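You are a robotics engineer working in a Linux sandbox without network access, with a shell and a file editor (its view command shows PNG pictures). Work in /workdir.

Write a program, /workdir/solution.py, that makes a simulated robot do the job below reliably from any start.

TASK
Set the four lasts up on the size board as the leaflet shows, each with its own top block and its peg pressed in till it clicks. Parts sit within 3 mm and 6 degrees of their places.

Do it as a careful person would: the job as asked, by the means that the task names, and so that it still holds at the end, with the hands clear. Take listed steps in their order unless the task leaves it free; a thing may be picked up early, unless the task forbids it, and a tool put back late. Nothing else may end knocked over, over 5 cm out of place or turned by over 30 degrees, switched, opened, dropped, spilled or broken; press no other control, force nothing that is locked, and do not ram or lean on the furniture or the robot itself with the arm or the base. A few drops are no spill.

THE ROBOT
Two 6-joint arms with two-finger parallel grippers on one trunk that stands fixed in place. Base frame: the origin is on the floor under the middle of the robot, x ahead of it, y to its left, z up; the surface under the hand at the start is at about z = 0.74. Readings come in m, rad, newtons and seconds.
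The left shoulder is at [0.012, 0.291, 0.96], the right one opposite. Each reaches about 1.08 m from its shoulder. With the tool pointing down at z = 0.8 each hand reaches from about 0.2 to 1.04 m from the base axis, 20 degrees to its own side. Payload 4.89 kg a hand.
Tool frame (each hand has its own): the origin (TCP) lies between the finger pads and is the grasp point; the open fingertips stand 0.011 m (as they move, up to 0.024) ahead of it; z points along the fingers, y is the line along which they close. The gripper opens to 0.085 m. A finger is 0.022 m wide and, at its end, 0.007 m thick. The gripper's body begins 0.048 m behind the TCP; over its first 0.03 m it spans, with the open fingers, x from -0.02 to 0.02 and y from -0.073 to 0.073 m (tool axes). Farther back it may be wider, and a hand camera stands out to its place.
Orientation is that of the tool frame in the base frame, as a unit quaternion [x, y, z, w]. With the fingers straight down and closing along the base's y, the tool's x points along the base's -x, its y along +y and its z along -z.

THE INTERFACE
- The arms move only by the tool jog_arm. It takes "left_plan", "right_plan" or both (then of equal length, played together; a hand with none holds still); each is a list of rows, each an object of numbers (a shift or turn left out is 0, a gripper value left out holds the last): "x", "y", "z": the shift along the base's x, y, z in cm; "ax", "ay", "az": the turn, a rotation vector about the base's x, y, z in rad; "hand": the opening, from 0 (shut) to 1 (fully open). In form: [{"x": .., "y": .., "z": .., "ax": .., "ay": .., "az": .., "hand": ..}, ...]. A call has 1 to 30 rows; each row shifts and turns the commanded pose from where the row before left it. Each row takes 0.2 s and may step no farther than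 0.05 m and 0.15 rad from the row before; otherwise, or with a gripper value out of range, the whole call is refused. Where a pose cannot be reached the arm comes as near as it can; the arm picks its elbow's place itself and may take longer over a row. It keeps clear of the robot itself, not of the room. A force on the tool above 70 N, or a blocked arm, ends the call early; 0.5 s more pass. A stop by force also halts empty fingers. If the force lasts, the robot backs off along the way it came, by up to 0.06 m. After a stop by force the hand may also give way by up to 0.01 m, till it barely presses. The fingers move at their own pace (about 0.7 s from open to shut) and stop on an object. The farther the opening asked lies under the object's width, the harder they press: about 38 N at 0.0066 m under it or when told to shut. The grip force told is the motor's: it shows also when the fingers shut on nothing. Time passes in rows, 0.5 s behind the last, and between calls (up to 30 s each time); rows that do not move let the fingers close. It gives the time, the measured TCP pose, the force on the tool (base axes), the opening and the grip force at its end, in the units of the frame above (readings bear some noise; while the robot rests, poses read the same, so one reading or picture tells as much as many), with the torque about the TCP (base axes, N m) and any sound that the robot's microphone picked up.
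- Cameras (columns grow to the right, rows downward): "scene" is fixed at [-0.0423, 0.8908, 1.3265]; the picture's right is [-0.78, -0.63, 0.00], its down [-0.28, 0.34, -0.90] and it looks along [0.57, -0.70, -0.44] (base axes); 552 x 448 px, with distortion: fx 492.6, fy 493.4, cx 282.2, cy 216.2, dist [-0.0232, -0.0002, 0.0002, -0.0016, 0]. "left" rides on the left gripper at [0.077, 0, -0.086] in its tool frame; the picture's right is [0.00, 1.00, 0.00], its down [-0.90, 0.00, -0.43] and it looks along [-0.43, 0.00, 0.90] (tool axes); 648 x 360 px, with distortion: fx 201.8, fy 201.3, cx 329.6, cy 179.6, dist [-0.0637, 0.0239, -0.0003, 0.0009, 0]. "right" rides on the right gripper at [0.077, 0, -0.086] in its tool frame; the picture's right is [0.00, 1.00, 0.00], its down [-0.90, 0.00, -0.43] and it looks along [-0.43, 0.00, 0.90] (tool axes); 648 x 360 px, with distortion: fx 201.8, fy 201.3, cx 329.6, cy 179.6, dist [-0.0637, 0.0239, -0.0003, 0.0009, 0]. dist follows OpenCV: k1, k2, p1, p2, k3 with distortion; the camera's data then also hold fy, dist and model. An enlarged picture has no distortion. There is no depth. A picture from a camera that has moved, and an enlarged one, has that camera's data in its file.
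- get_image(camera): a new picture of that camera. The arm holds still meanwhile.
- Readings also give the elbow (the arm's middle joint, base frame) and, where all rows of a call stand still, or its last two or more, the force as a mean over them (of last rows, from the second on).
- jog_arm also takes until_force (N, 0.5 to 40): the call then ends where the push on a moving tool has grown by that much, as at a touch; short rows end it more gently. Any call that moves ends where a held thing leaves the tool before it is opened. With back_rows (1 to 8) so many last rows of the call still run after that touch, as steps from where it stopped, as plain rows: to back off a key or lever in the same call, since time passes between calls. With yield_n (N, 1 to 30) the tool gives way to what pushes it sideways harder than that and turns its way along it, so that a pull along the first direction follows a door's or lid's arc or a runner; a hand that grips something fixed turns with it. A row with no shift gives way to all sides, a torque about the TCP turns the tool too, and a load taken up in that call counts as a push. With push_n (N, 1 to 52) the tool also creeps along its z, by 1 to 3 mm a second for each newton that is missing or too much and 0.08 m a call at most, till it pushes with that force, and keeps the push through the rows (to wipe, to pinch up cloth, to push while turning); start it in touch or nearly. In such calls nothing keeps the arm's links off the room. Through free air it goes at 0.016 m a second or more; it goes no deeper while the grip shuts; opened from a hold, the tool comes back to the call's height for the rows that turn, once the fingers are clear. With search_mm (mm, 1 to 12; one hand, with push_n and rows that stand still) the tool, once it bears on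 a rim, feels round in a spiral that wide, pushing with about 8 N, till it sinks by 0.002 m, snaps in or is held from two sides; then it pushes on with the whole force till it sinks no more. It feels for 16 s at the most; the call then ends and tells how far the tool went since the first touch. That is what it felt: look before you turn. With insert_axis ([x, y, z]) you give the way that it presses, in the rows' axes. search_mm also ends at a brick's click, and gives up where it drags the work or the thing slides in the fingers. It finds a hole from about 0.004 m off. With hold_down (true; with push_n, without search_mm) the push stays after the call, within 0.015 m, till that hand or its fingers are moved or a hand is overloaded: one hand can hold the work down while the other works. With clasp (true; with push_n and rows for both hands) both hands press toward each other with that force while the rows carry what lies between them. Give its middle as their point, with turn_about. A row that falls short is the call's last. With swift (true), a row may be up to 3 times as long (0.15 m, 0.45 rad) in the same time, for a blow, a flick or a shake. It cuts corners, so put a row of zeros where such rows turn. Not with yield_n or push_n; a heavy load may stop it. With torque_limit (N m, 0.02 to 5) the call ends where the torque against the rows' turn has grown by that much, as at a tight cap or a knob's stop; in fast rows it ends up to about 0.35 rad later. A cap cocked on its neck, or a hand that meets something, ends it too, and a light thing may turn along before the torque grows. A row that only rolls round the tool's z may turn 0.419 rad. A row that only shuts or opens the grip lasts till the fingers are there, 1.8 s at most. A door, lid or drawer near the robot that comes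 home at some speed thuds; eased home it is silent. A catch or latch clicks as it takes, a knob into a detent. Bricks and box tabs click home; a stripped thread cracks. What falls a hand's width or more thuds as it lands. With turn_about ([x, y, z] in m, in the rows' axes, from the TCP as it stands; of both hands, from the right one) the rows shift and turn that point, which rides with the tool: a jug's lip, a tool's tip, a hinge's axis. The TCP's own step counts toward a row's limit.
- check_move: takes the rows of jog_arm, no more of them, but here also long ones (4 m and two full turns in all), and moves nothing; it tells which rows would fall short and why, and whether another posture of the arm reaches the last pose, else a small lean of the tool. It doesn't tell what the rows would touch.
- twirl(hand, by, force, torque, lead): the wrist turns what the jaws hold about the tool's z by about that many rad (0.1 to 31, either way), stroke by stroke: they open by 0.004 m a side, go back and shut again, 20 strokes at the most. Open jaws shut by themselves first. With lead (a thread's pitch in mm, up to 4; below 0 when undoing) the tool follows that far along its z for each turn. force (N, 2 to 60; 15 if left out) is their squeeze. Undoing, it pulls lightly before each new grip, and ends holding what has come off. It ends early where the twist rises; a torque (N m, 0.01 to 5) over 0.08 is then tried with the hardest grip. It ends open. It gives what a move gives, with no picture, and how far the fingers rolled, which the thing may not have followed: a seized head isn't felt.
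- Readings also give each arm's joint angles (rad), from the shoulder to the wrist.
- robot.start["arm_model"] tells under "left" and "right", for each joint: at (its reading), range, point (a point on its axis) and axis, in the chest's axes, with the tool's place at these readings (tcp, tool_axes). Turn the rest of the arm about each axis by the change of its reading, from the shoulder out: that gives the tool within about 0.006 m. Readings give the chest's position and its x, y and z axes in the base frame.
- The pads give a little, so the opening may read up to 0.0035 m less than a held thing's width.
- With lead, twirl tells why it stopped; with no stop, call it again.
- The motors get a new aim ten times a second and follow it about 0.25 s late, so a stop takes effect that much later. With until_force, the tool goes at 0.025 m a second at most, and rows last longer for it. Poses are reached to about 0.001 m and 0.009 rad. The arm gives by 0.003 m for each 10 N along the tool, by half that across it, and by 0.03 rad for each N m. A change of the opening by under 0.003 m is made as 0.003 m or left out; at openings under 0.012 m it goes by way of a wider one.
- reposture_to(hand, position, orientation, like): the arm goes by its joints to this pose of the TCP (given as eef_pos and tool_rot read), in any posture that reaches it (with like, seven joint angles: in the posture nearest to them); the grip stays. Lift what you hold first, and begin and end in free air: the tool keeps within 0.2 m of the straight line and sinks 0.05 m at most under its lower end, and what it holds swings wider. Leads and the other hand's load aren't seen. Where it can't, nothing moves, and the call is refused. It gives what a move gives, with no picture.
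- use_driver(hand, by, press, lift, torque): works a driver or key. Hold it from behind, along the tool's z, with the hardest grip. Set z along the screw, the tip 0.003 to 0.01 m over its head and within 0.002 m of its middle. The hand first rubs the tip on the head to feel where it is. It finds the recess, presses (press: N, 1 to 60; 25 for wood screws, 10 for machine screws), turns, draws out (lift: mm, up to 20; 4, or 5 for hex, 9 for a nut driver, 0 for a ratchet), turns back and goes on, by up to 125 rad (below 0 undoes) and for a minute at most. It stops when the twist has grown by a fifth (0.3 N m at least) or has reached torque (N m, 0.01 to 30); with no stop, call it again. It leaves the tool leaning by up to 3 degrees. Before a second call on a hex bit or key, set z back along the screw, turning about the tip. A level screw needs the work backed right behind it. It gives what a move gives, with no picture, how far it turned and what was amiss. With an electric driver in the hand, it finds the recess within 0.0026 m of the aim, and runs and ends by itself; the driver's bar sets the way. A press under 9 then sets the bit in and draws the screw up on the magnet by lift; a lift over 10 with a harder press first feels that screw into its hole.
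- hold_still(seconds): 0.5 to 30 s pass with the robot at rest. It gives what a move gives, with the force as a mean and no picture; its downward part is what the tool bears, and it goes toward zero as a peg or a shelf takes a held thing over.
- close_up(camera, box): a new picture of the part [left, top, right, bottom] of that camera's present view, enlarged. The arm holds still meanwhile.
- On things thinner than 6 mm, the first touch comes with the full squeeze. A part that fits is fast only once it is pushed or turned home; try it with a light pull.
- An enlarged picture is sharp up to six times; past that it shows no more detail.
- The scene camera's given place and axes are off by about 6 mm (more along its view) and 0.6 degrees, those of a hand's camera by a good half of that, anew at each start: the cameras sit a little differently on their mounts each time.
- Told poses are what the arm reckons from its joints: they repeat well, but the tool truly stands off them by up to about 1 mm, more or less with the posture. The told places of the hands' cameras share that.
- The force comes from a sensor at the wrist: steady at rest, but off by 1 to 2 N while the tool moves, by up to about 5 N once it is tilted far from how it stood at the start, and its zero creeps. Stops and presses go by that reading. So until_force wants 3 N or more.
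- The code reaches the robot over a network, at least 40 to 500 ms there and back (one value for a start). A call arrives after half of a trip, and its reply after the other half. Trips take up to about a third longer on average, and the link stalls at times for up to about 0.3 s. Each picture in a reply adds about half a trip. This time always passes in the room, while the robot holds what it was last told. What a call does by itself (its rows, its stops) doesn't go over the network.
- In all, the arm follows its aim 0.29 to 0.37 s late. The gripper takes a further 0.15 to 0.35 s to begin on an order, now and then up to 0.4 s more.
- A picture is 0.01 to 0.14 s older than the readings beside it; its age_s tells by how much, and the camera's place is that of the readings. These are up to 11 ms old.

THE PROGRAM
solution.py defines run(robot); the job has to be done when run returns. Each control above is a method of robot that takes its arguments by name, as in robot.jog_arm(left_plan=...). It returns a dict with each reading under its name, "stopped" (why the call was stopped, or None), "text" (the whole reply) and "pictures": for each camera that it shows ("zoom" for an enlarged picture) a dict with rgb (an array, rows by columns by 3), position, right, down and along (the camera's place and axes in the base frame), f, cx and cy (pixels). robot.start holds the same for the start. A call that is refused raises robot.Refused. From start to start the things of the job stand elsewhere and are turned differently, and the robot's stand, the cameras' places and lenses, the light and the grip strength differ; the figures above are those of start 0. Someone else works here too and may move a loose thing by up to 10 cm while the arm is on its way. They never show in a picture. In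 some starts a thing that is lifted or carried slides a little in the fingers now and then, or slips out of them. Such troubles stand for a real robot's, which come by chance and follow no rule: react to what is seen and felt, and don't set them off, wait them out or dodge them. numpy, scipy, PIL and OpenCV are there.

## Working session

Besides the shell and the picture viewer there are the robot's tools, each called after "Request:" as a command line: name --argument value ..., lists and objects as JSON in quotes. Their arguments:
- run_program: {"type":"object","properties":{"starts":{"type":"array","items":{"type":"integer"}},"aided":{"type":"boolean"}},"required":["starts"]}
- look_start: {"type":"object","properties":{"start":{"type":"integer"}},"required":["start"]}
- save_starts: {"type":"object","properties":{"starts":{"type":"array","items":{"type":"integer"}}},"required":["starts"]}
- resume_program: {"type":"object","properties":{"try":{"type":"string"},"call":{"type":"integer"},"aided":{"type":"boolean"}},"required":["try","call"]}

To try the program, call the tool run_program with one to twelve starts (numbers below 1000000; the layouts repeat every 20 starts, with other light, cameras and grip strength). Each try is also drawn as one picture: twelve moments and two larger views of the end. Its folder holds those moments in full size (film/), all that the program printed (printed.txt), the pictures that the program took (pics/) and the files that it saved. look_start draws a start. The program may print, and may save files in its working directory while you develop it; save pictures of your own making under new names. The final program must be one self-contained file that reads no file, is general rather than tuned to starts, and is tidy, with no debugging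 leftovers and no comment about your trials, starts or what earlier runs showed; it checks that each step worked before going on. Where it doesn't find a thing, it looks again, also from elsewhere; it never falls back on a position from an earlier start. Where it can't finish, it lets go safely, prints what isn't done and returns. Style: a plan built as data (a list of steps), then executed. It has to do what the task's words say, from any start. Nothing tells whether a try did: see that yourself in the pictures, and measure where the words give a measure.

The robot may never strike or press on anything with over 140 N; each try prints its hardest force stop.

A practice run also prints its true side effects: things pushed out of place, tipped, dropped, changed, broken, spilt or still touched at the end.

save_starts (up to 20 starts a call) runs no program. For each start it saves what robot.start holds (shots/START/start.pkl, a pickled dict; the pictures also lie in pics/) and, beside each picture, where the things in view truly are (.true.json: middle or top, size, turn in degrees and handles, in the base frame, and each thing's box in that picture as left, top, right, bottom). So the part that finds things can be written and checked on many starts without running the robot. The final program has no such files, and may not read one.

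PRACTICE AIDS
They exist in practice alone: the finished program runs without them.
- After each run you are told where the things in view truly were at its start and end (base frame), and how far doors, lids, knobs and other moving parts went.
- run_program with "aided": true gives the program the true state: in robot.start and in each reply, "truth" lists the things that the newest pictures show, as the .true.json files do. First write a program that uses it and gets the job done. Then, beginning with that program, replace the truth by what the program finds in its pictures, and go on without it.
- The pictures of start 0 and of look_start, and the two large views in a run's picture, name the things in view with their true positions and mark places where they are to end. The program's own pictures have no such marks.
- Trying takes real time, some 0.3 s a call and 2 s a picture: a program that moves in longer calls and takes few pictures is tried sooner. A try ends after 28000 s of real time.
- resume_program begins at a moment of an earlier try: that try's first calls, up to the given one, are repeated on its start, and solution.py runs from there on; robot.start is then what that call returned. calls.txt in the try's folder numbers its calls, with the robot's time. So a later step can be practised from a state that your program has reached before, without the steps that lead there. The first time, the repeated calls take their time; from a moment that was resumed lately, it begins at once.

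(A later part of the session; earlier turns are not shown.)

View /workdir/pics/a.png

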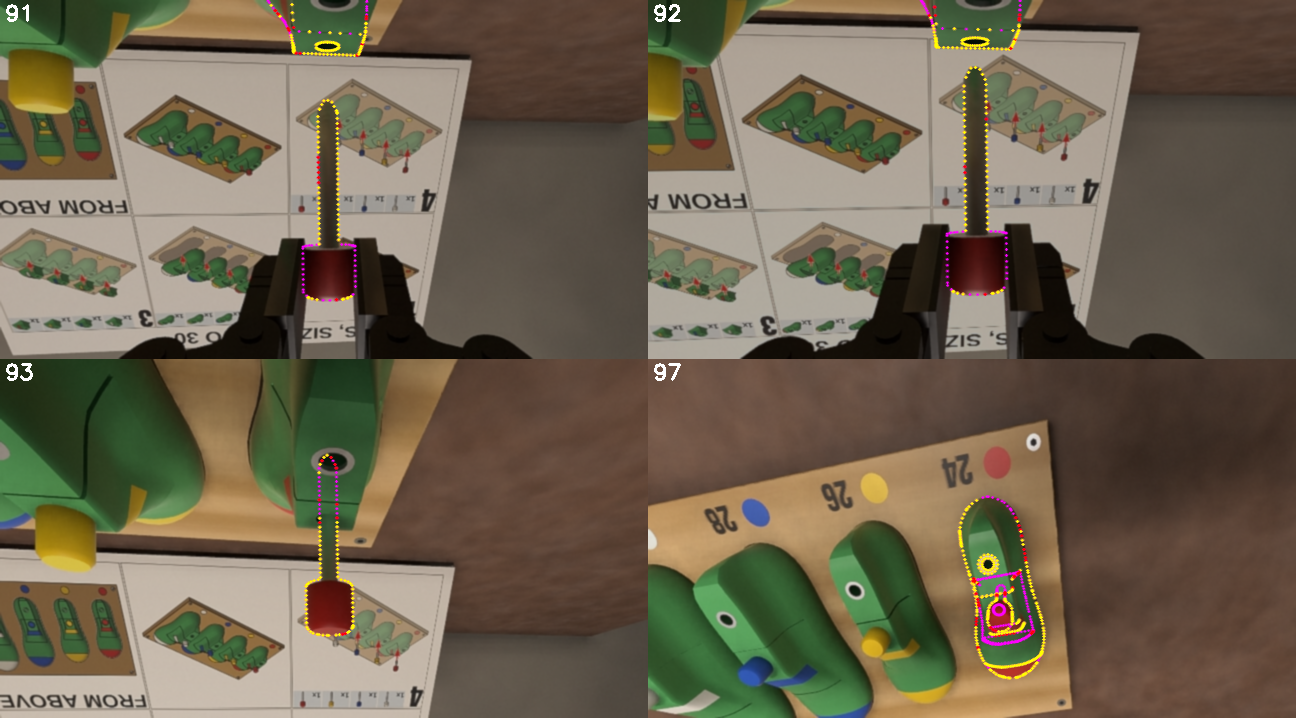

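```bash
cd /workdir && wc -l src/*.py && cat src/a_head.py src/g_parts.py
```

```text
   82 src/a_head.py
  102 src/b1_shape.py
   27 src/b2_table.py
  121 src/b3_parts.py
   46 src/b4_hand.py
  155 src/c_view.py
  158 src/d_fit.py
  169 src/e_arm.py
   86 src/f_things.py
  226 src/g_parts.py
  159 src/h_plan.py
  213 src/i_scene.py
  261 src/j_job.py
 1805 total
"""Sets four shoe lasts up on the size board: lasts into their pockets, top blocks onto
the lasts, pegs through the blocks till they click.

Things are found by fitting their shapes to the edges in the hand cameras' pictures.
Lengths are in metres unless a name or comment says mm; a pose is a 4 x 4 matrix.
"""
import functools
import itertools
import math
import operator
from collections import Counter, namedtuple

import cv2
import numpy as np
from scipy.ndimage import maximum_filter1d
from scipy.spatial import ConvexHull
from scipy.spatial.transform import Rotation

MM = 0.001
TABLE = 0.74
COLOURS = ("white", "blue", "yellow", "red")
HANDS = ("left", "right")
X, Y, Z = np.eye(3)


# ---------------------------------------------------------------- poses

def turn(vector):
    return Rotation.from_rotvec(vector).as_matrix()


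def rotvec(matrix):
    return Rotation.from_matrix(matrix[:3, :3]).as_rotvec()


def frame(position=(0, 0, 0), rotation=np.eye(3)):
    pose = np.eye(4)
    pose[:3, :3], pose[:3, 3] = rotation, position
    return pose


def inverse(pose):
    return frame(-pose[:3, :3].T @ pose[:3, 3], pose[:3, :3].T)


def place(pose, points):
    return np.asarray(points) @ pose[:3, :3].T + pose[:3, 3]


def shifted(pose, offset):
    return frame(offset) @ pose


def turned(pose, vector, about):
    return frame(about, turn(vector)) @ frame(-np.asarray(about)) @ pose


def difference(start, end):
    """The shift and the turn from one pose to another, in the base frame."""
    return np.r_[end[:3, 3] - start[:3, 3], rotvec(end[:3, :3] @ start[:3, :3].T)]


def unit(vector):
    return vector / np.maximum(np.linalg.norm(vector, axis=-1, keepdims=True), 1e-12)


def angle_between(a, b):
    return float(np.arccos(np.clip(unit(a) @ unit(b), -1, 1)))


def swing(a, b):
    """The shortest turn that takes direction a to direction b."""
    axis = np.cross(a, b)
    if np.linalg.norm(axis) < 1e-9:
        axis = np.cross(a, X if abs(a[0]) < 0.9 else Y)
    return turn(unit(axis) * angle_between(a, b))


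def heading(vector):
    return float(np.arctan2(vector[1], vector[0]))


# ---------------------------------------------------------------- the parts, and how each kind is handled

# held: the tool's pose in the part's frame once the fingers are shut; onto: the same as they come down
Grip = namedtuple("Grip", "held onto width cost")
LEANS = np.radians([0, 15, -15, 30, -30, 45, -45, 58, -58])


def pinches(spot, across, down, bite, width, lean):
    """The two tool poses that pinch a spot. The fingers close along across, lean from down about that
    line, and reach down by bite past the spot."""
    along = turn(lean * across) @ down
    sine, cosine = abs(np.sin(lean)), np.cos(lean)
    chord = min(bite / max(sine, 1e-6), 2 * PAD_HALF_WIDTH) / cosine
    ahead = np.sign(lean) * np.cross(across, down)
    tip = (spot + (bite - PAD_HALF_WIDTH * sine) * down
           + (bite * sine / cosine - chord / 2 + PAD_HALF_WIDTH * cosine) * ahead)
    return [frame(tip - fingertip(width) * along, np.stack([np.cross(y, along), y, along], axis=1))
            for y in (across, -across)]


def on_table(shape, rotation):
    """The pose in which the shape, so turned, touches z = 0 and has its centre over the origin."""
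    return frame(-np.r_[rotation[:2] @ shape.centre, (shape.points @ rotation[2]).min()], rotation)


class Part(Thing):
    """A thing to be fitted to another (base); seat is its place in that one's frame, and target holds
    the lines on that one by which it is aimed.

    STATIONS: where it pauses on its way in, from the place of release. AIMS: the offsets of one try after
    another. SHORT: how far above the place of release it may come to a stop. PLAY: the twists by which it
    may lie off its seat, LEEWAY the shift and the tilt up to which it then counts as seated, and
    LIKENESS the least score for that.
    HOLDS: spots between opposite faces (mm, on the largest size), each with the axis across them.
    """
    LIKENESS = 0.58

    def __init__(self, name, colour, shape, base, seat, *postures):
        super().__init__(name, shape, colour, *postures)
        self.colour, self.scale, self.base, self.seat, self.target = colour, SCALE[colour], base, seat, base.shape
        self.failures = []    # the picks that went wrong

    @property
    def home(self):
        """Its place, by that of the board."""
        return (self.base.home if isinstance(self.base, Part) else self.base.pose) @ self.seat

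    def misgivings(self, arm, grip):
        """What it costs that this arm, grips of this width, and those from this direction have failed before."""
        as_wide = [pick.grip for pick in self.failures if abs(pick.grip.width - grip.width) < 3 * MM]
        alike = sum(other.held[:3, 2] @ grip.held[:3, 2] > 0.98 for other in as_wide)
        return 0.4 * sum(pick.arm is arm for pick in self.failures) + 0.25 * (len(as_wide) ** 2 + alike ** 3)

    def settle(self, arm):
        """What the hand does between putting it in and letting go."""

    def goals(self):
        """Its poses of release with their costs, as the planning takes them."""
        return [(self.home @ inverse(self.seat) @ pose, 0) for pose in self.releases()]

    def releases(self):
        """The poses at which the hand may let go of it, in the base's frame."""
        return [self.seat]

    def places(self):
        """The poses at which it may then come to rest."""
        return [self.seat]

    def mishaps(self):
        """Cocked, just above its seat."""
        if not self.base.fitted:
            return []
        seat = shifted(self.base.pose @ self.seat, 7 * MM * Z)
        return [turned(seat, seat[:3, :3] @ (roll, pitch, 0), place(seat, self.shape.centre))
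                for roll, pitch in itertools.product((0, -0.3, 0.3), repeat=2)]

    def stopovers(self):
        """For each way it can rest, upright first: that pose on z = 0 and those from which it settles
        into it, with their costs."""
        def ways(rest, angles):
            tilts = [0 * X] + [angle * axis for angle in angles for axis in (X, -X, Y, -Y)]
            return [(on_table(self.shape, turn(tilt) @ rest[:3, :3]), 9 * np.linalg.norm(tilt)) for tilt in tilts]

        return [ways(self.rests[0], (0.3, 0.6))] + [ways(rest, (0.45, 0.9)) for rest in self.falls]

    def grips(self, pose):
        """The ways in which it can be held, as it lies at a pose."""
        return self.upright_grips() + (self.rescues(tuple(pose[2, :3].round(4))) if pose[2, 2] < 0.95 else [])

    @functools.cache
    def rescues(self, up):
        """Grips on a part that has fallen over: at one of its HOLDS, or else just across its middle."""
        grips, up, skin = [], unit(np.array(up)), np.vstack([self.shape.skin, self.shape.points])
        ways = [(self.scale * MM * np.array(spot), across, lean, 3)
                for spot, across in self.HOLDS if abs(across @ up) < 0.5 for lean in LEANS]
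        ways += [(self.shape.centre + lift * up, swing(Z, up) @ turn(yaw * Z) @ X, 0, 15)
                 for yaw in np.radians(range(0, 180, 15)) for lift in (0, 10 * MM)]
        for (spot, across, lean, cost), bite in itertools.product(ways, (10 * MM, 5 * MM)):
            along = turn(lean * across) @ unit(np.cross(across, np.cross(across, up)))
            axes = np.stack([np.cross(across, along), across, along], axis=1)
            x, y, z = ((skin - spot) @ axes).T
            y = y[(np.abs(x) < PAD_HALF_WIDTH) & (np.abs(y) < FULL_OPENING / 2) & (bite - 0.04 < z) & (z < bite)]
            if len(y) < 10 or (width := np.ptp(y)) > FULL_OPENING - 18 * MM:
                continue
            tool = frame(spot + (y.min() + width / 2) * across + (bite - fingertip(width)) * along, axes)
            shut, ajar = (place(tool, finger_points(round(width + spare, 3))) for spare in (0, 10 * MM))
            if (shut @ up).min() > (skin @ up).min() + 2 * MM and not self.shape.hides(10 * up, ajar, 0).any():
                grips += [Grip(way, way, width, cost + 100 * width - 300 * bite)
                          for way in (tool, tool @ frame(rotation=turn(np.pi * Z)))]
        return grips


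class Last(Part):
    """It is aimed a little ahead: its toe is rounded below, but its heel would catch on the pocket's rim."""
    STATIONS = MM * np.array([(0, 0, 25), (0, 0, 12), (0, 0, 10)])
    AIMS = MM * np.array([(1.8, 0, 0), (3, 0, 0), (2.3, 1, 0), (2.3, -1, 0)])
    SHORT, PLAY, LEEWAY = 2.2 * MM, freedom((0.01, 0.01, MM), (0.02, 0.02, 0.2)), (2.3 * MM, 0.02)
    HOLDS = (((-65, 1, 50), X), ((-65, 1, 58), X), ((-12, 12, 16), Z), ((-12, -8, 16), Z), ((-12, 2, 14), Y))

    def __init__(self, colour, board):
        shape = last_shape(colour)
        super().__init__(f"{colour} last", colour, shape, board, pocket_pose(colour), [frame()],
                         [lying(shape, down) for down in (Y, -Y, 0.4 * X + Z)])

    def settle(self, arm):
        """Draws it back to the pocket's wall, then leaves it a little room to give way to its block."""
        ahead = self.base.pose[:3, 0]
        arm.rise(0.8 * MM)
        arm.feel(-9 * MM * ahead, shift=0.8 * MM)
        arm.feel(1.5 * MM * ahead)

    @functools.cache
    def upright_grips(self):
        """Best by the waist, where it balances; else by the neck above the heel, across or lengthwise."""
        scale, wall = self.scale, self.scale * LAST_SECTIONS[NOTCH_BACK, 0]
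        waist, neck = (wall + 24 * MM, scale * 2.7 * MM, 15 * MM), (wall - 12 * MM, scale * MM, scale * 60 * MM)
        ways = [(waist, Y, 6 * MM, scale * 58 * MM, LEANS[LEANS >= 0], 0),
                (neck, Y, scale * 13 * MM, scale * 28 * MM, LEANS, 1.5 + 2 * scale ** 6),
                (scale * MM * np.array([-65, 1, 58]), X, scale * 13 * MM, scale * 55 * MM, LEANS, 7)]
        return [Grip(tool, tool, width, extra + 6 * lean ** 2 + 0.7 * (tool[0, 0] < -0.1))
                for spot, across, bite, width, leans, extra in ways for lean in leans
                for tool in pinches(np.array(spot), across, -Z, bite, width, lean)]


class Block(Part):
    """It is brought back against the last's neck, which gives way and guides it down."""
    STATIONS = MM * np.array([(3, 0, 52), (4, 0, 21), (0, 0, 20)])
    AIMS = MM * np.array([(-1.4, 0, 0), (-0.6, 0, 0), (-2.4, 0, 0), (-1.2, 1, 0), (-1.2, -1, 0)])
    SHORT, PLAY, LEEWAY = 3 * MM, freedom((3 * MM, 3 * MM, 0), (0, 0, 0.02)), (2.8 * MM, 0.02)
    HOLDS = (((-7, 2, 40), X), ((-7, 13, 40), X), ((-7, -9, 40), X), ((-20, 2, 38), Y), ((-5, 2, 48), Y))

    def __init__(self, colour, last):
        shape, top, self.hole = block_shapes(colour)
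        super().__init__(f"{colour} top block", colour, shape, last, frame(), [lying(shape, -Z)],
                         [lying(shape, down) for down in (Y, -Y, -X, X + Z)])
        self.seated_shape = top

    @functools.cache
    def upright_grips(self):
        """Across the ridge, ahead of the back face, if need be with the hand askew; or by the end faces."""
        scale, (back, _, foot), (front, *_) = self.scale, self.shape.points.min(axis=0), self.shape.points.max(axis=0)
        grips, width = [], scale * 38 * MM
        for lean, ahead in itertools.product(LEANS, MM * np.array([0, 3, 6])):
            spot = np.array([ahead - 16.5 * MM, scale * 2.6 * MM, scale * 52 * MM])
            for tool, skew in itertools.product(pinches(spot, Y, -Z, scale * 8 * MM, width, lean), (0, 0.17, -0.17)):
                grips.append(Grip(tool, turned(tool, skew * X, spot), width,
                                  10 * lean ** 2 + 200 * ahead + 15 * abs(skew) + 0.5 * (tool[0, 0] < 0)))
        spot = np.array([(back + front) / 2, scale * 1.6 * MM, foot + 9 * MM])
        return grips + [Grip(tool, tool, front - back, 2 + 3 * lean ** 2) for lean in LEANS[:5]
                        for tool in pinches(spot, X, -Z, 6.5 * MM, front - back, lean)]


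class Peg(Part):
    LIKENESS = FAIR
    ENTRY = 24 * MM    # how deep the hand puts it in before letting go
    STATIONS = np.outer(ENTRY + MM * np.array([18, 7, 5]), Z)
    AIMS = MM * np.array([(0, 0, 0), (0, 0, 0), (1, 1, 0), (-1, -1, 0), (1, -1, 0), (-1, 1, 0)])
    SHORT, PLAY, LEEWAY = 12 * MM, freedom((MM, MM, 4 * MM), (0.02, 0.02, 0)), (7 * MM, 0.12)

    def __init__(self, colour, block):
        shape, self.length = peg_shape(colour), shaft_length(colour)
        super().__init__(f"{colour} peg", colour, shape, block, frame(SCALE[colour] * (PEG_HOLE + LAST_TOP * Z)),
                         [lying(shape, X), frame((HOLDER_FLOOR + self.length) * Z)],
                         [on_table(shape, turn(np.pi * Y))], [on_table(shape, turn(tilt * Y)) for tilt in (0.9, 2)])
        self.target, self.clicked = block.hole, False

    def lose(self, where):
        super().lose(where)
        self.clicked = False

    def gap(self, pose, other):
        axis = np.outer([HEAD_LENGTH, -self.length], Z)
        return np.linalg.norm(place(pose, axis) - place(other, axis), axis=1).max()

    def releases(self):
        return [self.seat @ frame((self.length - self.ENTRY) * Z, turn(spin * Z))
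                for spin in np.radians(range(0, 360, 20))]

    def places(self):
        return [shifted(self.seat, height * Z) for height in np.arange(0, self.length - 0.01, 7 * MM)]

    def stopovers(self):
        tilts = ((self.rests[0][:3, :3], 0), (turn(1.1 * Y), 3), (turn(2.1 * Y), 3), (turn(0.6 * Y), 6))
        return [[(on_table(self.shape, tilt @ turn(spin * Z)), cost)
                 for tilt, cost in tilts for spin in np.radians(range(0, 360, 30))]]

    def grips(self, pose):
        """By the head, so that the camera sees the shaft; a lying peg with a lean, to stand it up.
        Where there is no room for that, by the shaft or by the head's two faces."""
        head, width, down = HEAD_LENGTH / 2 * Z, 2 * HEAD_RADIUS, -pose[2, :3]
        sides = [turn(spin * Z) @ Y for spin in np.radians(range(0, 180, 30))]
        if down[2] < -0.7:
            ways = [(head, across, -Z, 6.3 * MM, width, lean, 2 * lean ** 2) for across in sides for lean in LEANS[:5]]
        elif down[2] > 0.7:
            ways = [(-24 * MM * Z, across, Z, 8 * MM, 2 * SHAFT_RADIUS, lean, 0) for across in sides for lean in LEANS]
        else:
            across = unit(np.cross(down, Z))
            ways = [(head, across, down, 6.3 * MM, width, lean, 0)
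                    for lean in np.radians([0, 20, 30, 40, 50, -20, -30, -40, -50])]
            ways += [(-14 * MM * Z, across, down, 3.5 * MM, 2 * SHAFT_RADIUS, lean, 8) for lean in LEANS[:5]]
            for lean, offset in itertools.product(LEANS[:5], MM * np.array([0, 5, -5])):
                slant = turn(lean * Z) @ np.cross(Z, across)
                spot = head - 6 * MM * slant + offset * np.cross(slant, Z)
                ways.append((spot, Z, slant, 2.3 * MM, HEAD_LENGTH, 0, 8 + 100 * abs(offset)))
        return [Grip(tool, tool, width, cost + 15 * max(0.4 - angle_between(head - place(tool, CAMERA_PLACE), -Z), 0))
                for *way, width, lean, cost in ways for tool in pinches(*way, width, lean)]
```

```bash
cd /workdir && cat src/j_job.py
```

```text
# ---------------------------------------------------------------- the work

FIRM, HARDEST = 18, 54    # newtons


class Job(Workplace):
    """What the hands do. Each method checks its own result and raises Setback where it is amiss."""

    inspected = False

    def pick_up(self, part, pick):
        arm, grip = pick.arm, pick.grip
        self.travel(arm, shifted(part.pose @ grip.onto, HOVER * Z), pick.opening)
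        self.confirm(part, arm)
        grasp = part.pose @ grip.onto
        if strain(arm, grasp) + crowding(arm, grasp, pick.opening, self.relief(part)) == np.inf:
            raise Setback(f"the {part.name} has to be taken another way")
        arm.go(shifted(grasp, HOVER * Z))
        if arm.feel(-HOVER * Z):
            if arm.pose[2, 3] > grasp[2, 3] + 3 * MM:
                part.lose(part.centre)
                raise Setback(f"the fingers met something above the {part.name}")
            arm.rise(1.2 * MM)
            grasp[2, 3] = arm.pose[2, 3]
        arm.load, arm.hold = part, inverse(grasp) @ part.pose @ grip.onto @ inverse(grip.held)
        arm.open_to(0)
        if arm.opening < EMPTY or abs(arm.opening - grip.width) > 8 * MM:
            arm.open_to(pick.opening)
            arm.load = None
            part.lose(part.centre)
            raise Setback(f"the fingers missed the {part.name}")
        arm.rise(CARRY)
        self.measure_hold(arm)

    def confirm(self, part, arm):
        """A close look at a part that is about to be touched."""
        view = arm.picture(part.surroundings(0.02))
        found = part.refit(part.pose, [view], self.known(part))
        if found.score < FAIR:
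            part.lose(part.centre)
            raise Setback(f"the {part.name} is not where it was")
        part.pose = found.pose

    def measure_hold(self, arm, doubt=0.8, target=np.zeros((0, 3))):
        """Measures how the part sits in the fingers; below the score doubt, it may have swung or slid.
        Gives the view, which also takes in the target's points, and whether it showed the part."""
        part = arm.load
        part.pose = arm.pose @ arm.hold
        view = arm.picture(np.vstack([part.surroundings(0.015), target]))
        axes, expected, others = arm.pose[:3, :3], arm.pose @ arm.hold, self.known(part)
        pads = place(arm.pose, (fingertip(arm.opening) - 7 * MM) * Z)

        def refit(pose, slide, sway, reach):
            twists = freedom((slide, MM, slide), (0.02, sway, 0.04), axes, place(pose, part.shape.centre) - pads)
            return part.refit(pose, [view], others, twists, reach)

        def merit(found):
            return found.score - 0.25 * part.gap(found.pose, expected) / part.shape.radius

        found = refit(expected, 0.7 * MM, 0.015, 2.2 * MM)
        if found.score < doubt:
            seeds = [shifted(turned(expected, angle * axes[:, 1], pads), axes @ (x, 0, z))
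                     for x, z, angle in itertools.product((0, -7 * MM, 7 * MM), (0, 8 * MM), (0, -0.2, 0.2))]
            slid = max((refit(seed, 4 * MM, 0.15, 6 * MM) for seed in seeds), key=merit)
            if merit(slid) > merit(found) + 0.1:
                found = slid
        if found.score > FAIR:
            part.pose, arm.hold = found.pose, inverse(arm.pose) @ found.pose
        return view, found.score > FAIR

    def take_aim(self, arm, doubt):
        """Measures, in one picture, the part in the hand and the thing it goes into; gives that one's pose."""
        part, base = arm.load, arm.load.base
        view, shown = self.measure_hold(arm, doubt, place(base.pose @ part.seat, circle(0 * Z, 0.025)))
        if not shown:
            raise Setback(f"the {part.name} is not to be seen in the fingers")
        found = base.refit(base.pose, [view], self.known(base), NEARLY_THERE, 4 * MM, part.target)
        if found.score < 0.4:
            if base in self.parts:
                base.lose(base.centre)
            raise Setback(f"the {base.name} is not to be seen in its place")
        return found.pose

    def put_in(self, arm, release):
        """Lowers the part in the hand into its place by sight, lets go of it and looks whether it sits."""
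        part, base = arm.load, arm.load.base.pose
        release, relief = part.seat @ inverse(part.home) @ release, self.relief(part)

        def station(offset):
            return base @ frame(offset) @ release @ inverse(arm.hold)

        self.travel(arm, station(part.STATIONS[0]))
        for aim in part.AIMS:
            for offset, doubt in zip(part.STATIONS[1:], (0.8, FAIR)):
                base = self.take_aim(arm, doubt)
                if not arm.reaches(station(offset)) or relief.room(arm.body(station(2 * MM * Z), arm.opening)) == 0:
                    raise Setback(f"the {part.name} has shifted too far in the fingers")
                arm.go(station(offset + aim), shift=0.015)
            bottom = arm.pose[2, 3] - part.STATIONS[-1][2]
            arm.feel(-(part.STATIONS[-1][2] + 5 * MM) * Z, shift=3 * MM)
            if arm.pose[2, 3] < bottom + part.SHORT:
                part.settle(arm)
                self.let_go(arm)
                if self.seated(part, [arm.picture(part.surroundings(0.03))]):
                    return
                return part.lose(part.centre)
            arm.rise(bottom + part.STATIONS[0][2] - arm.pose[2, 3])
        raise Setback(f"the {part.name} does not go in")

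    def put_down(self, arm, release):
        """Sets the part in the hand on the table; where it settles has to be seen."""
        part = arm.load
        self.travel(arm, shifted(release @ inverse(arm.hold), 0.04 * Z))
        arm.feel(-0.055 * Z)
        self.let_go(arm)
        part.lose(part.centre)

    def let_go(self, arm):
        arm.load.pose = arm.pose @ arm.hold
        arm.open_to(arm.opening + RELEASE_GAP)
        arm.load = None
        arm.rise(0.06)

    def lower_and_let_go(self, arm):
        arm.feel((TABLE - arm.pose[2, 3]) * Z)
        self.let_go(arm)

    def bring(self, part):
        """Carries a part to its place, or to the table where it has to be gripped anew."""
        if part.pose is None:
            self.locate(part)
        if part.fitted:
            return
        relief = self.relief(part)
        choices = picks(self.arms, part, part.pose, relief)
        move = direct = best_move(choices, part.goals(), relief)
        if direct.cost > 5:
            move = min(direct, stopover_move(self.arms, choices, part, part.centre, self.board, relief), key=cost_of)
        if not move.pick:
            part.lose(part.centre)
            raise Setback(f"there is no way to take the {part.name}")
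        self.inspected = False
        try:
            self.pick_up(part, move.pick)
            (self.put_in if move is direct else self.put_down)(move.pick.arm, move.release)
        except Setback:
            part.failures.append(move.pick)
            raise

    def press(self, peg):
        """Presses on a peg's head with the shut fingertips, harder and harder till it clicks."""
        head = place(peg.base.pose @ peg.seat, HEAD_LENGTH * Z)
        arm = min(self.arms, key=lambda arm: np.linalg.norm(arm.pose[:3, 3] - head))
        relief, standing = self.relief(peg), peg.length - peg.ENTRY + peg.SHORT
        home = min((arm.rolled(head + fingertip(0) * Z, -Z, roll) for roll in np.arange(-2.5, 2.6, 0.5)),
                   key=lambda pose: strain(arm, pose) + crowding(arm, pose, 0, relief)
                   + 0.1 * abs(arm.roll(pose) - arm.roll(arm.pose)))
        self.travel(arm, shifted(home, (standing + 0.01) * Z), 0)
        clicks = arm.clicks
        if not arm.feel(-(standing + 0.015) * Z, 4):
            peg.lose(head)
            raise Setback(f"the {peg.name} is not in its hole")
        for _ in range(20):
            force = FIRM if arm.clicks > clicks else HARDEST
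            if arm.force[2] > force - 4 or arm.pose[2, 3] < home[2, 3] - 5 * MM:
                break
            arm.bear_down(force)
        peg.clicked = arm.pose[2, 3] < home[2, 3] + (4 if arm.clicks > clicks else 1.5) * MM
        arm.rise(0.06)
        if not peg.clicked:
            raise Setback(f"the {peg.name} does not click")
        peg.pose = peg.base.pose @ peg.seat

    def look_over(self, last):
        """Looks whether a last and what is on it still sit in their places, and from other sides where in doubt."""
        stack = [part for part in self.parts if part.colour == last.colour and part.fitted]
        views = self.look_round(last.centre, 0.25, (0,))
        for level, part in enumerate(stack):
            if not self.seated(part, views) and not self.seated(part, self.look_round(part.centre, 0.25, (-2, 2))):
                print(f"The {part.name} is out of its place.")
                for upper in stack[level:]:
                    upper.lose(upper.centre)
                break

    def inspect(self):
        for last in self.lasts:
            self.look_over(last)
        self.inspected = True

    def recover(self, part, where):
        """Finds a part that has slipped out of the fingers, and looks over what it may have hit."""
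        part.lose(where)
        self.locate(part)
        spots = (where[:2], part.centre[:2])
        for last in self.lasts:
            if last.fitted and min(math.dist(last.centre[:2], spot) for spot in spots) < 0.15:
                self.look_over(last)

    def free_hands(self):
        """After a setback: notes what has left the fingers, and sets down what is still in them."""
        for arm in self.arms:
            if not (part := arm.load):
                continue
            slipped = "left the tool" in (arm.reply["stopped"] or "")
            arm.open_to(0)
            if slipped and arm.opening > EMPTY:
                self.lower_and_let_go(arm)
            if slipped or arm.opening < EMPTY:
                arm.load = None
                self.recover(part, arm.pose[:3, 3])
                continue
            pick = Pick(0, arm, Grip(inverse(arm.hold), None, arm.opening, 0), 0)
            move = stopover_move(self.arms, [pick], part, arm.pose[:3, 3], self.board, self.relief(part))
            if not move.pick:
                raise Setback(f"there is no room to set the {part.name} down")
            self.put_down(arm, move.release)

    def withdraw(self):
        """Lowers whatever the hands still hold till it rests, lets go, and takes them out of the way."""
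        for arm in self.arms:
            try:
                if arm.load:
                    self.lower_and_let_go(arm)
                self.park(arm)
            except (Setback, arm.robot.Refused) as setback:
                print("Setback:", setback)


# ---------------------------------------------------------------- the plan

Step = namedtuple("Step", "title act done")
TRIES = 10    # for each step


def plan(job):
    def fitting(part):
        return Step(f"set the {part.name} in its place", lambda: job.bring(part), lambda: part.fitted)

    def pressing(peg):
        return Step(f"press the {peg.name} in till it clicks", lambda: job.press(peg), lambda: peg.clicked)

    return [Step("find the board and the parts", job.take_stock, lambda: job.stock_taken),
            *(fitting(part) for part in job.lasts + job.blocks),
            *(step for peg in job.pegs for step in (fitting(peg), pressing(peg))),
            Step("look the board over", job.inspect, lambda: job.inspected)]


def run(robot):
    job = Job(robot)
    steps, tries = plan(job), Counter()
    while (step := next((step for step in steps if not step.done()), None)) and tries[step.title] < TRIES:
        tries[step.title] += 1
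        try:
            job.free_hands()
            step.act()
        except Exception as setback:    # a refused call or a failed reckoning is met like any other setback
            print("Setback:", setback)
    job.withdraw()
    for step in steps:
        if not step.done():
            print("Not done:", step.title)
```

```bash
cd /workdir && cat src/b1_shape.py src/b2_table.py src/b3_parts.py src/b4_hand.py
```

```text
# ---------------------------------------------------------------- shapes

class Shape:
    """A closed triangle mesh with the lines that show on it.

    lofts: (rings, paints) each; rings are closed sections of equal length, paints name
    the colour between one ring and the next. marks: (line, surface normal or zeros, cue) each;
    walking along the line, the cue is strong on the left and weak on the right.
    rimmed: whether the silhouette counts among its lines. decals: (polygon, paint) each.
    """

    def __init__(self, lofts, marks=(), rimmed=True, decals=()):
        self.rimmed, self.decals = rimmed, decals
        points, faces, paints = [], [], []
        for rings, colours in lofts:
            rings = np.asarray(rings)
            count, size = rings.shape[:2]
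            index = sum(map(len, points)) + np.arange(count * size).reshape(count, size)
            points.append(rings.reshape(-1, 3))
            following = np.roll(index, -1, axis=1)
            for i, j in itertools.product(range(count - 1), range(size)):
                a, b, c, d = index[i, j], following[i, j], following[i + 1, j], index[i + 1, j]
                faces += [(a, b, c), (a, c, d)]
                paints += 2 * [colours[i] if isinstance(colours[i], str) else colours[i][j]]
            for ring, paint in ((index[0, ::-1], colours[0]), (index[-1], colours[-1])):
                for j in range(size // 2 - 1):
                    faces += [(ring[j], ring[j + 1], ring[-j - 2]), (ring[j], ring[-j - 2], ring[-j - 1])]
                    paints += 2 * [paint]
        self.points, self.faces, self.paints = np.concatenate(points), np.array(faces), np.array(paints)
        corners = self.points[self.faces]
        self.middles = corners.mean(axis=1)
        spans = np.cross(corners[:, 1] - corners[:, 0], corners[:, 2] - corners[:, 0])
        self.normals, self.areas = unit(spans), np.linalg.norm(spans, axis=1) / 2
        owner = {(face[k], face[(k + 1) % 3]): n for n, face in enumerate(faces) for k in range(3)}
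        self.edges = np.array(list(owner))
        self.own_face = np.array(list(owner.values()))
        self.far_face = np.array([owner[b, a] for a, b in owner])
        volumes = np.linalg.det(corners)
        self.centre = volumes @ corners.sum(axis=1) / (4 * volumes.sum())
        self.radius = np.linalg.norm(self.points - self.centre, axis=1).max()
        self.marks = [np.concatenate(column) for column in zip(*(self._mark(*mark) for mark in marks))]
        self.skin, self.skin_face = self._scatter(600)

    @staticmethod
    def _mark(line, normal, cue):
        line = np.asarray(line, float)
        normals = np.broadcast_to(normal, (len(line) - 1, 3))
        return (line[1:] + line[:-1]) / 2, unit(np.diff(line, axis=0)), normals, np.full(len(normals), cue)

    def _scatter(self, count):
        """Points spread evenly over the surface, and the face of each."""
        steps = (np.arange(count) + 0.5) / count
        face = np.searchsorted(np.cumsum(self.areas), steps * self.areas.sum())
        u, v = (np.outer([0.7548777, 0.5698403], np.arange(count)) + 0.5) % 1
        weights = np.stack([1 - np.sqrt(u), np.sqrt(u) * (1 - v), np.sqrt(u) * v], axis=1)
        return np.einsum("nk,nkd->nd", weights, self.points[self.faces[face]]), face

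    def painted(self, paint):
        """The polygons on it that have that paint."""
        return [*self.points[self.faces[self.paints == paint]], *(spot for spot, name in self.decals if name == paint)]

    def rim(self, eye, spacing):
        """Samples along the edges where the surface turns away from the eye: (edge, fraction)."""
        facing = np.einsum("ij,ij->i", self.normals, eye - self.middles) > 0
        edge = np.flatnonzero(facing[self.own_face] & ~facing[self.far_face])
        ends = self.points[self.edges[edge]]
        reach = np.r_[0, np.cumsum(np.linalg.norm(ends[:, 1] - ends[:, 0], axis=1))]
        stops = np.arange(spacing / 2, reach[-1], spacing)
        k = np.searchsorted(reach, stops) - 1
        return edge[k], (stops - reach[k]) / (reach[k + 1] - reach[k])

    def hides(self, eye, points, margin=2 * MM):
        """Which of the points lie behind the shape as seen from the eye."""
        front = np.einsum("ij,ij->i", self.normals, eye - self.middles) > 0
        a, b, c = (self.points[self.faces[front, k]] - eye for k in range(3))
        rays = points - eye
        sides = [rays @ np.cross(p, q).T for p, q in ((b, a), (c, b), (a, c))]
        through = (sides[0] > 0) & (sides[1] > 0) & (sides[2] > 0)
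        limit = 1 - margin / np.linalg.norm(rays, axis=1)
        nearer = np.einsum("ij,ij->i", a, self.normals[front]) > limit[:, None] * (rays @ self.normals[front].T)
        return (through & nearer).any(axis=1)

    def encloses(self, points, depth):
        """Which of the points lie deeper than that inside the shape."""
        inside = np.linalg.norm(points - self.centre, axis=1) < self.radius
        for side in (Z, Y, -Y, X, -X):
            inside[inside] = self.hides(self.centre + side, points[inside], depth)
        return inside


def circle(centre, radius, count=16):
    angles = np.linspace(0, 2 * np.pi, count + 1)
    return np.asarray(centre) + radius * np.stack([np.cos(angles), np.sin(angles), 0 * angles], axis=1)


def section_ring(row):
    """A row of LAST_SECTIONS as a closed ring, up the left side and down the right."""
    width, height = np.reshape(row[2:], (-1, 2)).T
    y = row[1] + np.r_[width, -width[::-1]]
    return np.stack([np.full(len(y), row[0]), y, np.r_[height, height[::-1]]], axis=1)


# Sections through the largest last with its block on, from heel to toe, in mm: x, the middle's y,
# then (half width, height) from the sole up. The other sizes are scaled copies.
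LAST_SECTIONS = MM * np.array([
    [-94.5, 0.7, 3.5, 0.0, 3.0, 9.3, 2.0, 20.6, 0.9, 31.8, 1.0, 35.2, 0.8, 38.0, 0.8, 45.1, 0.6, 45.8],
    [-92.5, 0.6, 9.4, 0.0, 9.5, 9.1, 8.4, 20.7, 5.8, 31.8, 4.7, 37.7, 4.6, 43.3, 4.1, 57.6, 3.5, 61.7],
    [-88.5, 0.4, 16.1, 0.0, 16.9, 8.9, 15.9, 20.8, 13.4, 31.8, 10.2, 38.7, 8.3, 45.8, 8.2, 63.9, 8.0, 70.7],
    [-82.0, 0.4, 21.3, 0.0, 22.4, 9.0, 21.4, 20.9, 18.3, 31.8, 14.1, 38.8, 11.5, 46.5, 11.5, 66.1, 10.7, 75.6],
    [-74.0, 0.4, 24.3, 0.0, 26.0, 9.5, 24.6, 20.9, 20.8, 31.8, 16.4, 38.9, 13.1, 46.8, 13.2, 66.7, 12.1, 75.6],
    [-64.0, 0.6, 25.8, 0.0, 27.7, 9.4, 26.1, 21.0, 21.8, 31.8, 17.5, 39.1, 13.9, 47.1, 13.7, 67.0, 13.0, 75.6],
    [-51.0, 1.1, 25.8, 0.0, 27.6, 9.0, 26.4, 21.1, 21.7, 31.8, 17.5, 39.4, 13.9, 47.6, 13.4, 67.4, 13.0, 75.6],
    [-37.8, 1.7, 25.5, 0.0, 27.5, 8.7, 26.3, 20.9, 22.1, 31.8, 17.5, 39.5, 13.9, 47.9, 13.7, 67.6, 13.1, 75.6],
    [-26.0, 2.1, 25.7, 0.0, 27.5, 8.7, 26.2, 20.8, 22.2, 31.8, 17.8, 39.6, 13.9, 48.0, 13.8, 67.6, 13.4, 75.6],
    [-17.0, 2.5, 25.8, 0.0, 27.7, 8.7, 26.4, 20.8, 22.3, 31.8, 18.0, 39.7, 14.1, 48.0, 13.7, 67.6, 13.4, 75.6],
    [-12.5, 2.7, 26.2, 0.0, 28.0, 8.8, 26.6, 20.9, 22.6, 31.8, 18.4, 39.8, 14.5, 48.1, 14.0, 66.8, 13.3, 74.7],
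    [-6.7, 2.7, 27.0, 0.0, 28.6, 9.0, 27.3, 20.9, 22.7, 31.8, 19.2, 40.2, 15.8, 48.7, 14.5, 64.4, 12.8, 71.0],
    [4.9, 2.8, 28.8, 0.0, 30.6, 8.9, 28.8, 20.2, 23.5, 31.8, 21.0, 40.1, 17.9, 48.1, 15.1, 58.2, 12.0, 62.3],
    [14.0, 2.3, 31.2, 0.0, 32.7, 8.4, 30.8, 19.7, 24.7, 31.8, 22.3, 39.1, 19.1, 46.0, 14.8, 52.5, 10.6, 55.6],
    [24.6, 1.5, 33.5, 0.0, 35.2, 7.7, 33.3, 19.4, 26.2, 31.8, 23.2, 36.9, 19.3, 41.9, 14.1, 45.7, 8.7, 47.8],
    [35.0, 0.8, 35.3, 0.0, 36.9, 8.1, 35.1, 18.4, 29.3, 27.7, 24.4, 32.3, 19.0, 35.8, 13.3, 38.4, 7.5, 40.2],
    [46.0, 0.3, 35.6, 0.0, 37.2, 7.0, 35.5, 16.5, 29.6, 24.2, 24.7, 28.2, 18.9, 31.3, 12.9, 33.5, 7.1, 35.0],
    [56.0, -0.3, 34.7, 1.3, 36.5, 6.5, 34.5, 15.0, 28.8, 21.9, 23.8, 25.2, 18.2, 27.9, 12.4, 30.3, 6.5, 31.1],
    [66.3, -0.9, 32.4, 2.7, 34.0, 7.2, 32.0, 14.7, 26.9, 20.3, 22.3, 23.3, 17.1, 25.9, 11.6, 28.0, 5.7, 28.6],
    [77.0, -1.6, 27.5, 3.9, 28.6, 8.3, 26.9, 14.0, 22.8, 18.4, 19.4, 21.1, 14.9, 22.9, 9.8, 24.5, 4.6, 25.6],
    [86.0, -2.2, 20.3, 5.6, 20.9, 9.6, 19.5, 13.7, 16.5, 16.3, 14.5, 17.9, 11.1, 19.6, 7.1, 20.7, 3.1, 21.4],
    [91.5, -2.7, 11.9, 7.0, 12.0, 9.6, 11.2, 12.4, 9.6, 13.4, 8.7, 14.1, 6.4, 15.0, 4.0, 16.1, 1.4, 16.3],
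    [94.5, -3.0, 2.6, 8.0, 2.6, 8.9, 2.6, 10.1, 2.5, 10.2, 2.5, 10.3, 1.6, 10.4, 0.3, 10.9, 0.3, 11.5],
])
NOTCH_BACK, STRIPE, NOTCH_FRONT, TOE_CAP = 7, 11, 14, 18    # rows of LAST_SECTIONS
SEAT, LAST_TOP = 31.8 * MM, 75.6 * MM
PEG_HOLE, THIMBLE = MM * np.array([-23.6, 2.1, 0]), MM * np.array([-62.4, 0.2, 0])
BLOCK_PLAY = 0.6 * MM
SCALE = {"white": 1.0, "blue": 176 / 189, "yellow": 163 / 189, "red": 150 / 189}
HEAD_RADIUS, HEAD_LENGTH, SHAFT_RADIUS, PEG_BITE = 8 * MM, 15 * MM, 3 * MM, 10 * MM
BOARD_SIZE, POCKET_DEPTH, POCKET_PLAY = MM * np.array([235.5, 359.2, 14]), 4 * MM, 0.5 * MM
DOT_X, DOT_RADIUS, DOT_SHIFT, HEEL_X = 16.7 * MM, 9.0 * MM, 13.5 * MM, 35.8 * MM
POCKET_Y = {"white": -131.7 * MM, "blue": -41.6 * MM, "yellow": 46.4 * MM, "red": 131.6 * MM}
HOLDER_SIZE, HOLDER_HOLE, HOLDER_FLOOR = MM * np.array([100, 30, 36]), 28 * MM, 5 * MM
LEAFLET_SIZE, LEAFLET_RIDGE = np.array([0.193, 0.42, 0.265]), 0.145
TABLE_LOW, TABLE_HIGH = np.array([-0.3, -0.61]), np.array([0.53, 0.61])    # in the board's frame; a wall at +x


def last_rings(colour, first, final, levels=slice(None)):
    return np.array([section_ring(np.r_[row[:2], row[2:].reshape(-1, 2)[levels].ravel()])
                     for row in SCALE[colour] * LAST_SECTIONS[first:final + 1]])


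def divided(line, step):
    return [np.linspace(a, b, 2 + int(np.linalg.norm(b - a) / step)) for a, b in zip(line, line[1:])]


def paint_border(ring, toward):
    """Marks along an open run of a ring, between green and a colour that lies toward +x or -x."""
    return [(piece, unit(np.cross(toward * X, piece[1] - piece[0])), "green")
            for piece in divided(ring[::-toward], 2 * MM)]


def creases(ring):
    """Marks along the sharp edges round a flat end face."""
    return [(piece, np.zeros(3), "shade") for piece in divided(np.vstack([ring, ring[:1]]), 3 * MM)]


def last_shape(colour):
    """Origin: the middle of the sole; x toward the toe."""
    scale, final = SCALE[colour], len(LAST_SECTIONS) - 1
    fore = last_rings(colour, NOTCH_FRONT, final)
    notch = last_rings(colour, NOTCH_BACK, NOTCH_FRONT, slice(3, None))
    thimble = scale * (THIMBLE + LAST_TOP * Z)
    return Shape(
        [(last_rings(colour, 0, NOTCH_BACK), NOTCH_BACK * ["green"]),
         (last_rings(colour, NOTCH_BACK, NOTCH_FRONT, slice(4)), (NOTCH_FRONT - NOTCH_BACK) * ["green"]),
         (fore, (TOE_CAP - NOTCH_FRONT) * ["green"] + (final - TOE_CAP) * [colour])],
        [(circle(thimble, 6 * MM)[::-1], Z, "green"),
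         (circle(thimble, 3.8 * MM)[::-1], Z, "light"),
         (circle(scale * (PEG_HOLE + SEAT * Z), 3.4 * MM)[::-1], Z, "light")]
        + paint_border(fore[TOE_CAP - NOTCH_FRONT], 1) + creases(notch[0]) + creases(notch[-1]))


def block_shapes(colour):
    """The block with all its lines, with those that show once it is seated, and with its peg hole alone.

    It shares its last's frame: seated, both have the same pose.
    """
    rings = last_rings(colour, NOTCH_BACK, NOTCH_FRONT, slice(3, None))
    rings[0, :, 0] += BLOCK_PLAY
    rings[-1, :, 0] -= BLOCK_PLAY
    stripe, paints = STRIPE - NOTCH_BACK, (len(rings) - 1) * ["green"]
    paints[stripe] = 2 * ["green"] + 5 * [colour] + 3 * ["green"]
    hole = circle(SCALE[colour] * (PEG_HOLE + LAST_TOP * Z), 3.7 * MM, 36)[::-1]
    borders = paint_border(rings[stripe, 2:-2], 1) + paint_border(rings[stripe + 1, 2:-2], -1)
    return (Shape([(rings, paints)], [(hole, Z, "light")] + borders + creases(rings[0]) + creases(rings[-1])),
            Shape([(rings, paints)], [(hole[::3], Z, "light")] + borders, rimmed=False),
            Shape([(rings, paints)], [(hole, Z, "light")], rimmed=False))


def shaft_length(colour):
    return SCALE[colour] * (LAST_TOP - SEAT) + PEG_BITE


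def peg_shape(colour):
    """Origin: the underside of the head; z from the tip toward the head."""
    length = shaft_length(colour)
    shaft = [(1.2 * MM, -length), (SHAFT_RADIUS, 3.5 * MM - length), (SHAFT_RADIUS, 0)]
    head = [(HEAD_RADIUS, 0), (HEAD_RADIUS, HEAD_LENGTH - 1.4 * MM), (HEAD_RADIUS - 1.2 * MM, HEAD_LENGTH)]
    return Shape([([circle(z * Z, radius, 24)[:-1] for radius, z in profile], 2 * [paint])
                  for profile, paint in ((shaft, "steel"), (head, colour))])


def rectangle(x0, x1, y0, y1):
    return np.array([(x0, y0, 0), (x1, y0, 0), (x1, y1, 0), (x0, y1, 0)])


def pocket_pose(colour):
    """Where a last sits, in the board's frame."""
    return frame((HEEL_X - SCALE[colour] * LAST_SECTIONS[0, 0], POCKET_Y[colour], BOARD_SIZE[2] - POCKET_DEPTH))


def board_shape():
    """Origin: the foot of the near edge's middle; x toward the toes."""
    length, width, height = BOARD_SIZE
    dots = [(circle((DOT_X, POCKET_Y[colour] + DOT_SHIFT, height), DOT_RADIUS, 20), colour) for colour in COLOURS]
    marks = [(dot, Z, "shade") for dot, _ in dots]
    for colour in COLOURS:
        rows = SCALE[colour] * LAST_SECTIONS
        half = rows[:, 2::2].max(axis=1)
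        rim = np.c_[np.r_[rows[:, 0], rows[::-1, 0]], np.r_[rows[:, 1] + half, (rows[:, 1] - half)[::-1]]]
        run = unit(np.roll(rim, -1, axis=0) - np.roll(rim, 1, axis=0))
        rim = np.c_[rim + POCKET_PLAY * run[:, ::-1] * (-1, 1), np.full(len(rim), POCKET_DEPTH)]
        marks.append((place(pocket_pose(colour), np.vstack([rim, rim[:1]])), Z, "light"))
    foot = rectangle(0, length, -width / 2, width / 2)
    return Shape([([foot, foot + height * Z], ["wood"])], marks, rimmed=False, decals=dots)


def holder_shape():
    """Origin: the middle of its foot; x along its two holes."""
    length, width, height = HOLDER_SIZE
    foot = rectangle(-length / 2, length / 2, -width / 2, width / 2)
    return Shape([([foot, foot + height * Z], ["wood"])],
                 [(circle((x, 0, height), 3.5 * MM)[::-1], Z, "light") for x in (-HOLDER_HOLE, HOLDER_HOLE)])


def leaflet_shape():
    """Origin: the middle of its front edge; the sheet leans toward +x."""
    depth, width, height = LEAFLET_SIZE
    rings = [rectangle(part * LEAFLET_RIDGE, depth + part * (LEAFLET_RIDGE + MM - depth), -width / 2, width / 2)
             + part * height * Z for part in np.linspace(0, 1, 25)]
    return Shape([(rings, 24 * ["paper"])])


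# ---------------------------------------------------------------- the hand's shape

DOWN = np.diag([-1.0, 1.0, -1.0])
FULL_OPENING, EMPTY, PAD_HALF_WIDTH = 85 * MM, 2.5 * MM, 11 * MM
CAMERA_PLACE = MM * np.array([77, 0, -86])


def fingertip(opening):
    """How far the fingertips stand ahead of the TCP."""
    return 0.011 + 0.0546 * (np.sqrt(1 - ((opening / 2 - 0.0052) / 0.05715) ** 2) - 0.757)


def finger_boxes(opening):
    """The fingers and the palm as boxes (low corner, high corner) in the tool frame."""
    gap, tip = opening / 2 / MM, fingertip(opening) / MM
    finger = [(11, gap, gap + 7, tip - 38, tip),
              (8, gap + 7, gap + 13.5, tip - 38, tip - 5),
              (19.5, gap - 1, gap + 14, tip - 52, tip - 38),
              (14, gap + 14, gap + 32, tip - 56, tip - 36),
              (14, gap / 2 + 22, 0.6 * gap + 48, -48, tip - 52),
              (19.5, 0.75 * gap - 3, 0.8 * gap + 15, -48, tip - 52)]
    return MM * np.array([box for half, near, far, back, front in finger for box in (
        ((-half, near, back), (half, far, front)), ((-half, -far, back), (half, -near, front)))]
        + [((-20, -73, -100), (20, 73, -48))])


BODY_BOXES = MM * np.array([((-39, -42, -300), (39, 42, -98)), ((-55, -18, -124), (-30, 18, -79)),
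                            ((39, -14, -125), (99, 14, -82))])
WRIST_BALL = 0.065 * unit(np.array([step for step in itertools.product(range(-2, 3), repeat=3) if any(step)]))


def box_points(low, high, spacing):
    axes = [np.linspace(a, b, 2 + int((b - a) / spacing)) for a, b in zip(low, high)]
    grid = np.stack(np.meshgrid(*axes), axis=-1).reshape(-1, 3)
    return grid[(np.isclose(grid, low) | np.isclose(grid, high)).any(axis=1)]


@functools.cache
def finger_points(opening):
    """Points on the fingers and the palm, in the tool frame."""
    return np.vstack([box_points(low, high, 6 * MM if high[2] > 0 else 14 * MM) for low, high in finger_boxes(opening)])


@functools.cache
def hand_points(opening):
    return np.vstack([finger_points(opening), *(box_points(low, high, 14 * MM) for low, high in BODY_BOXES)])
```

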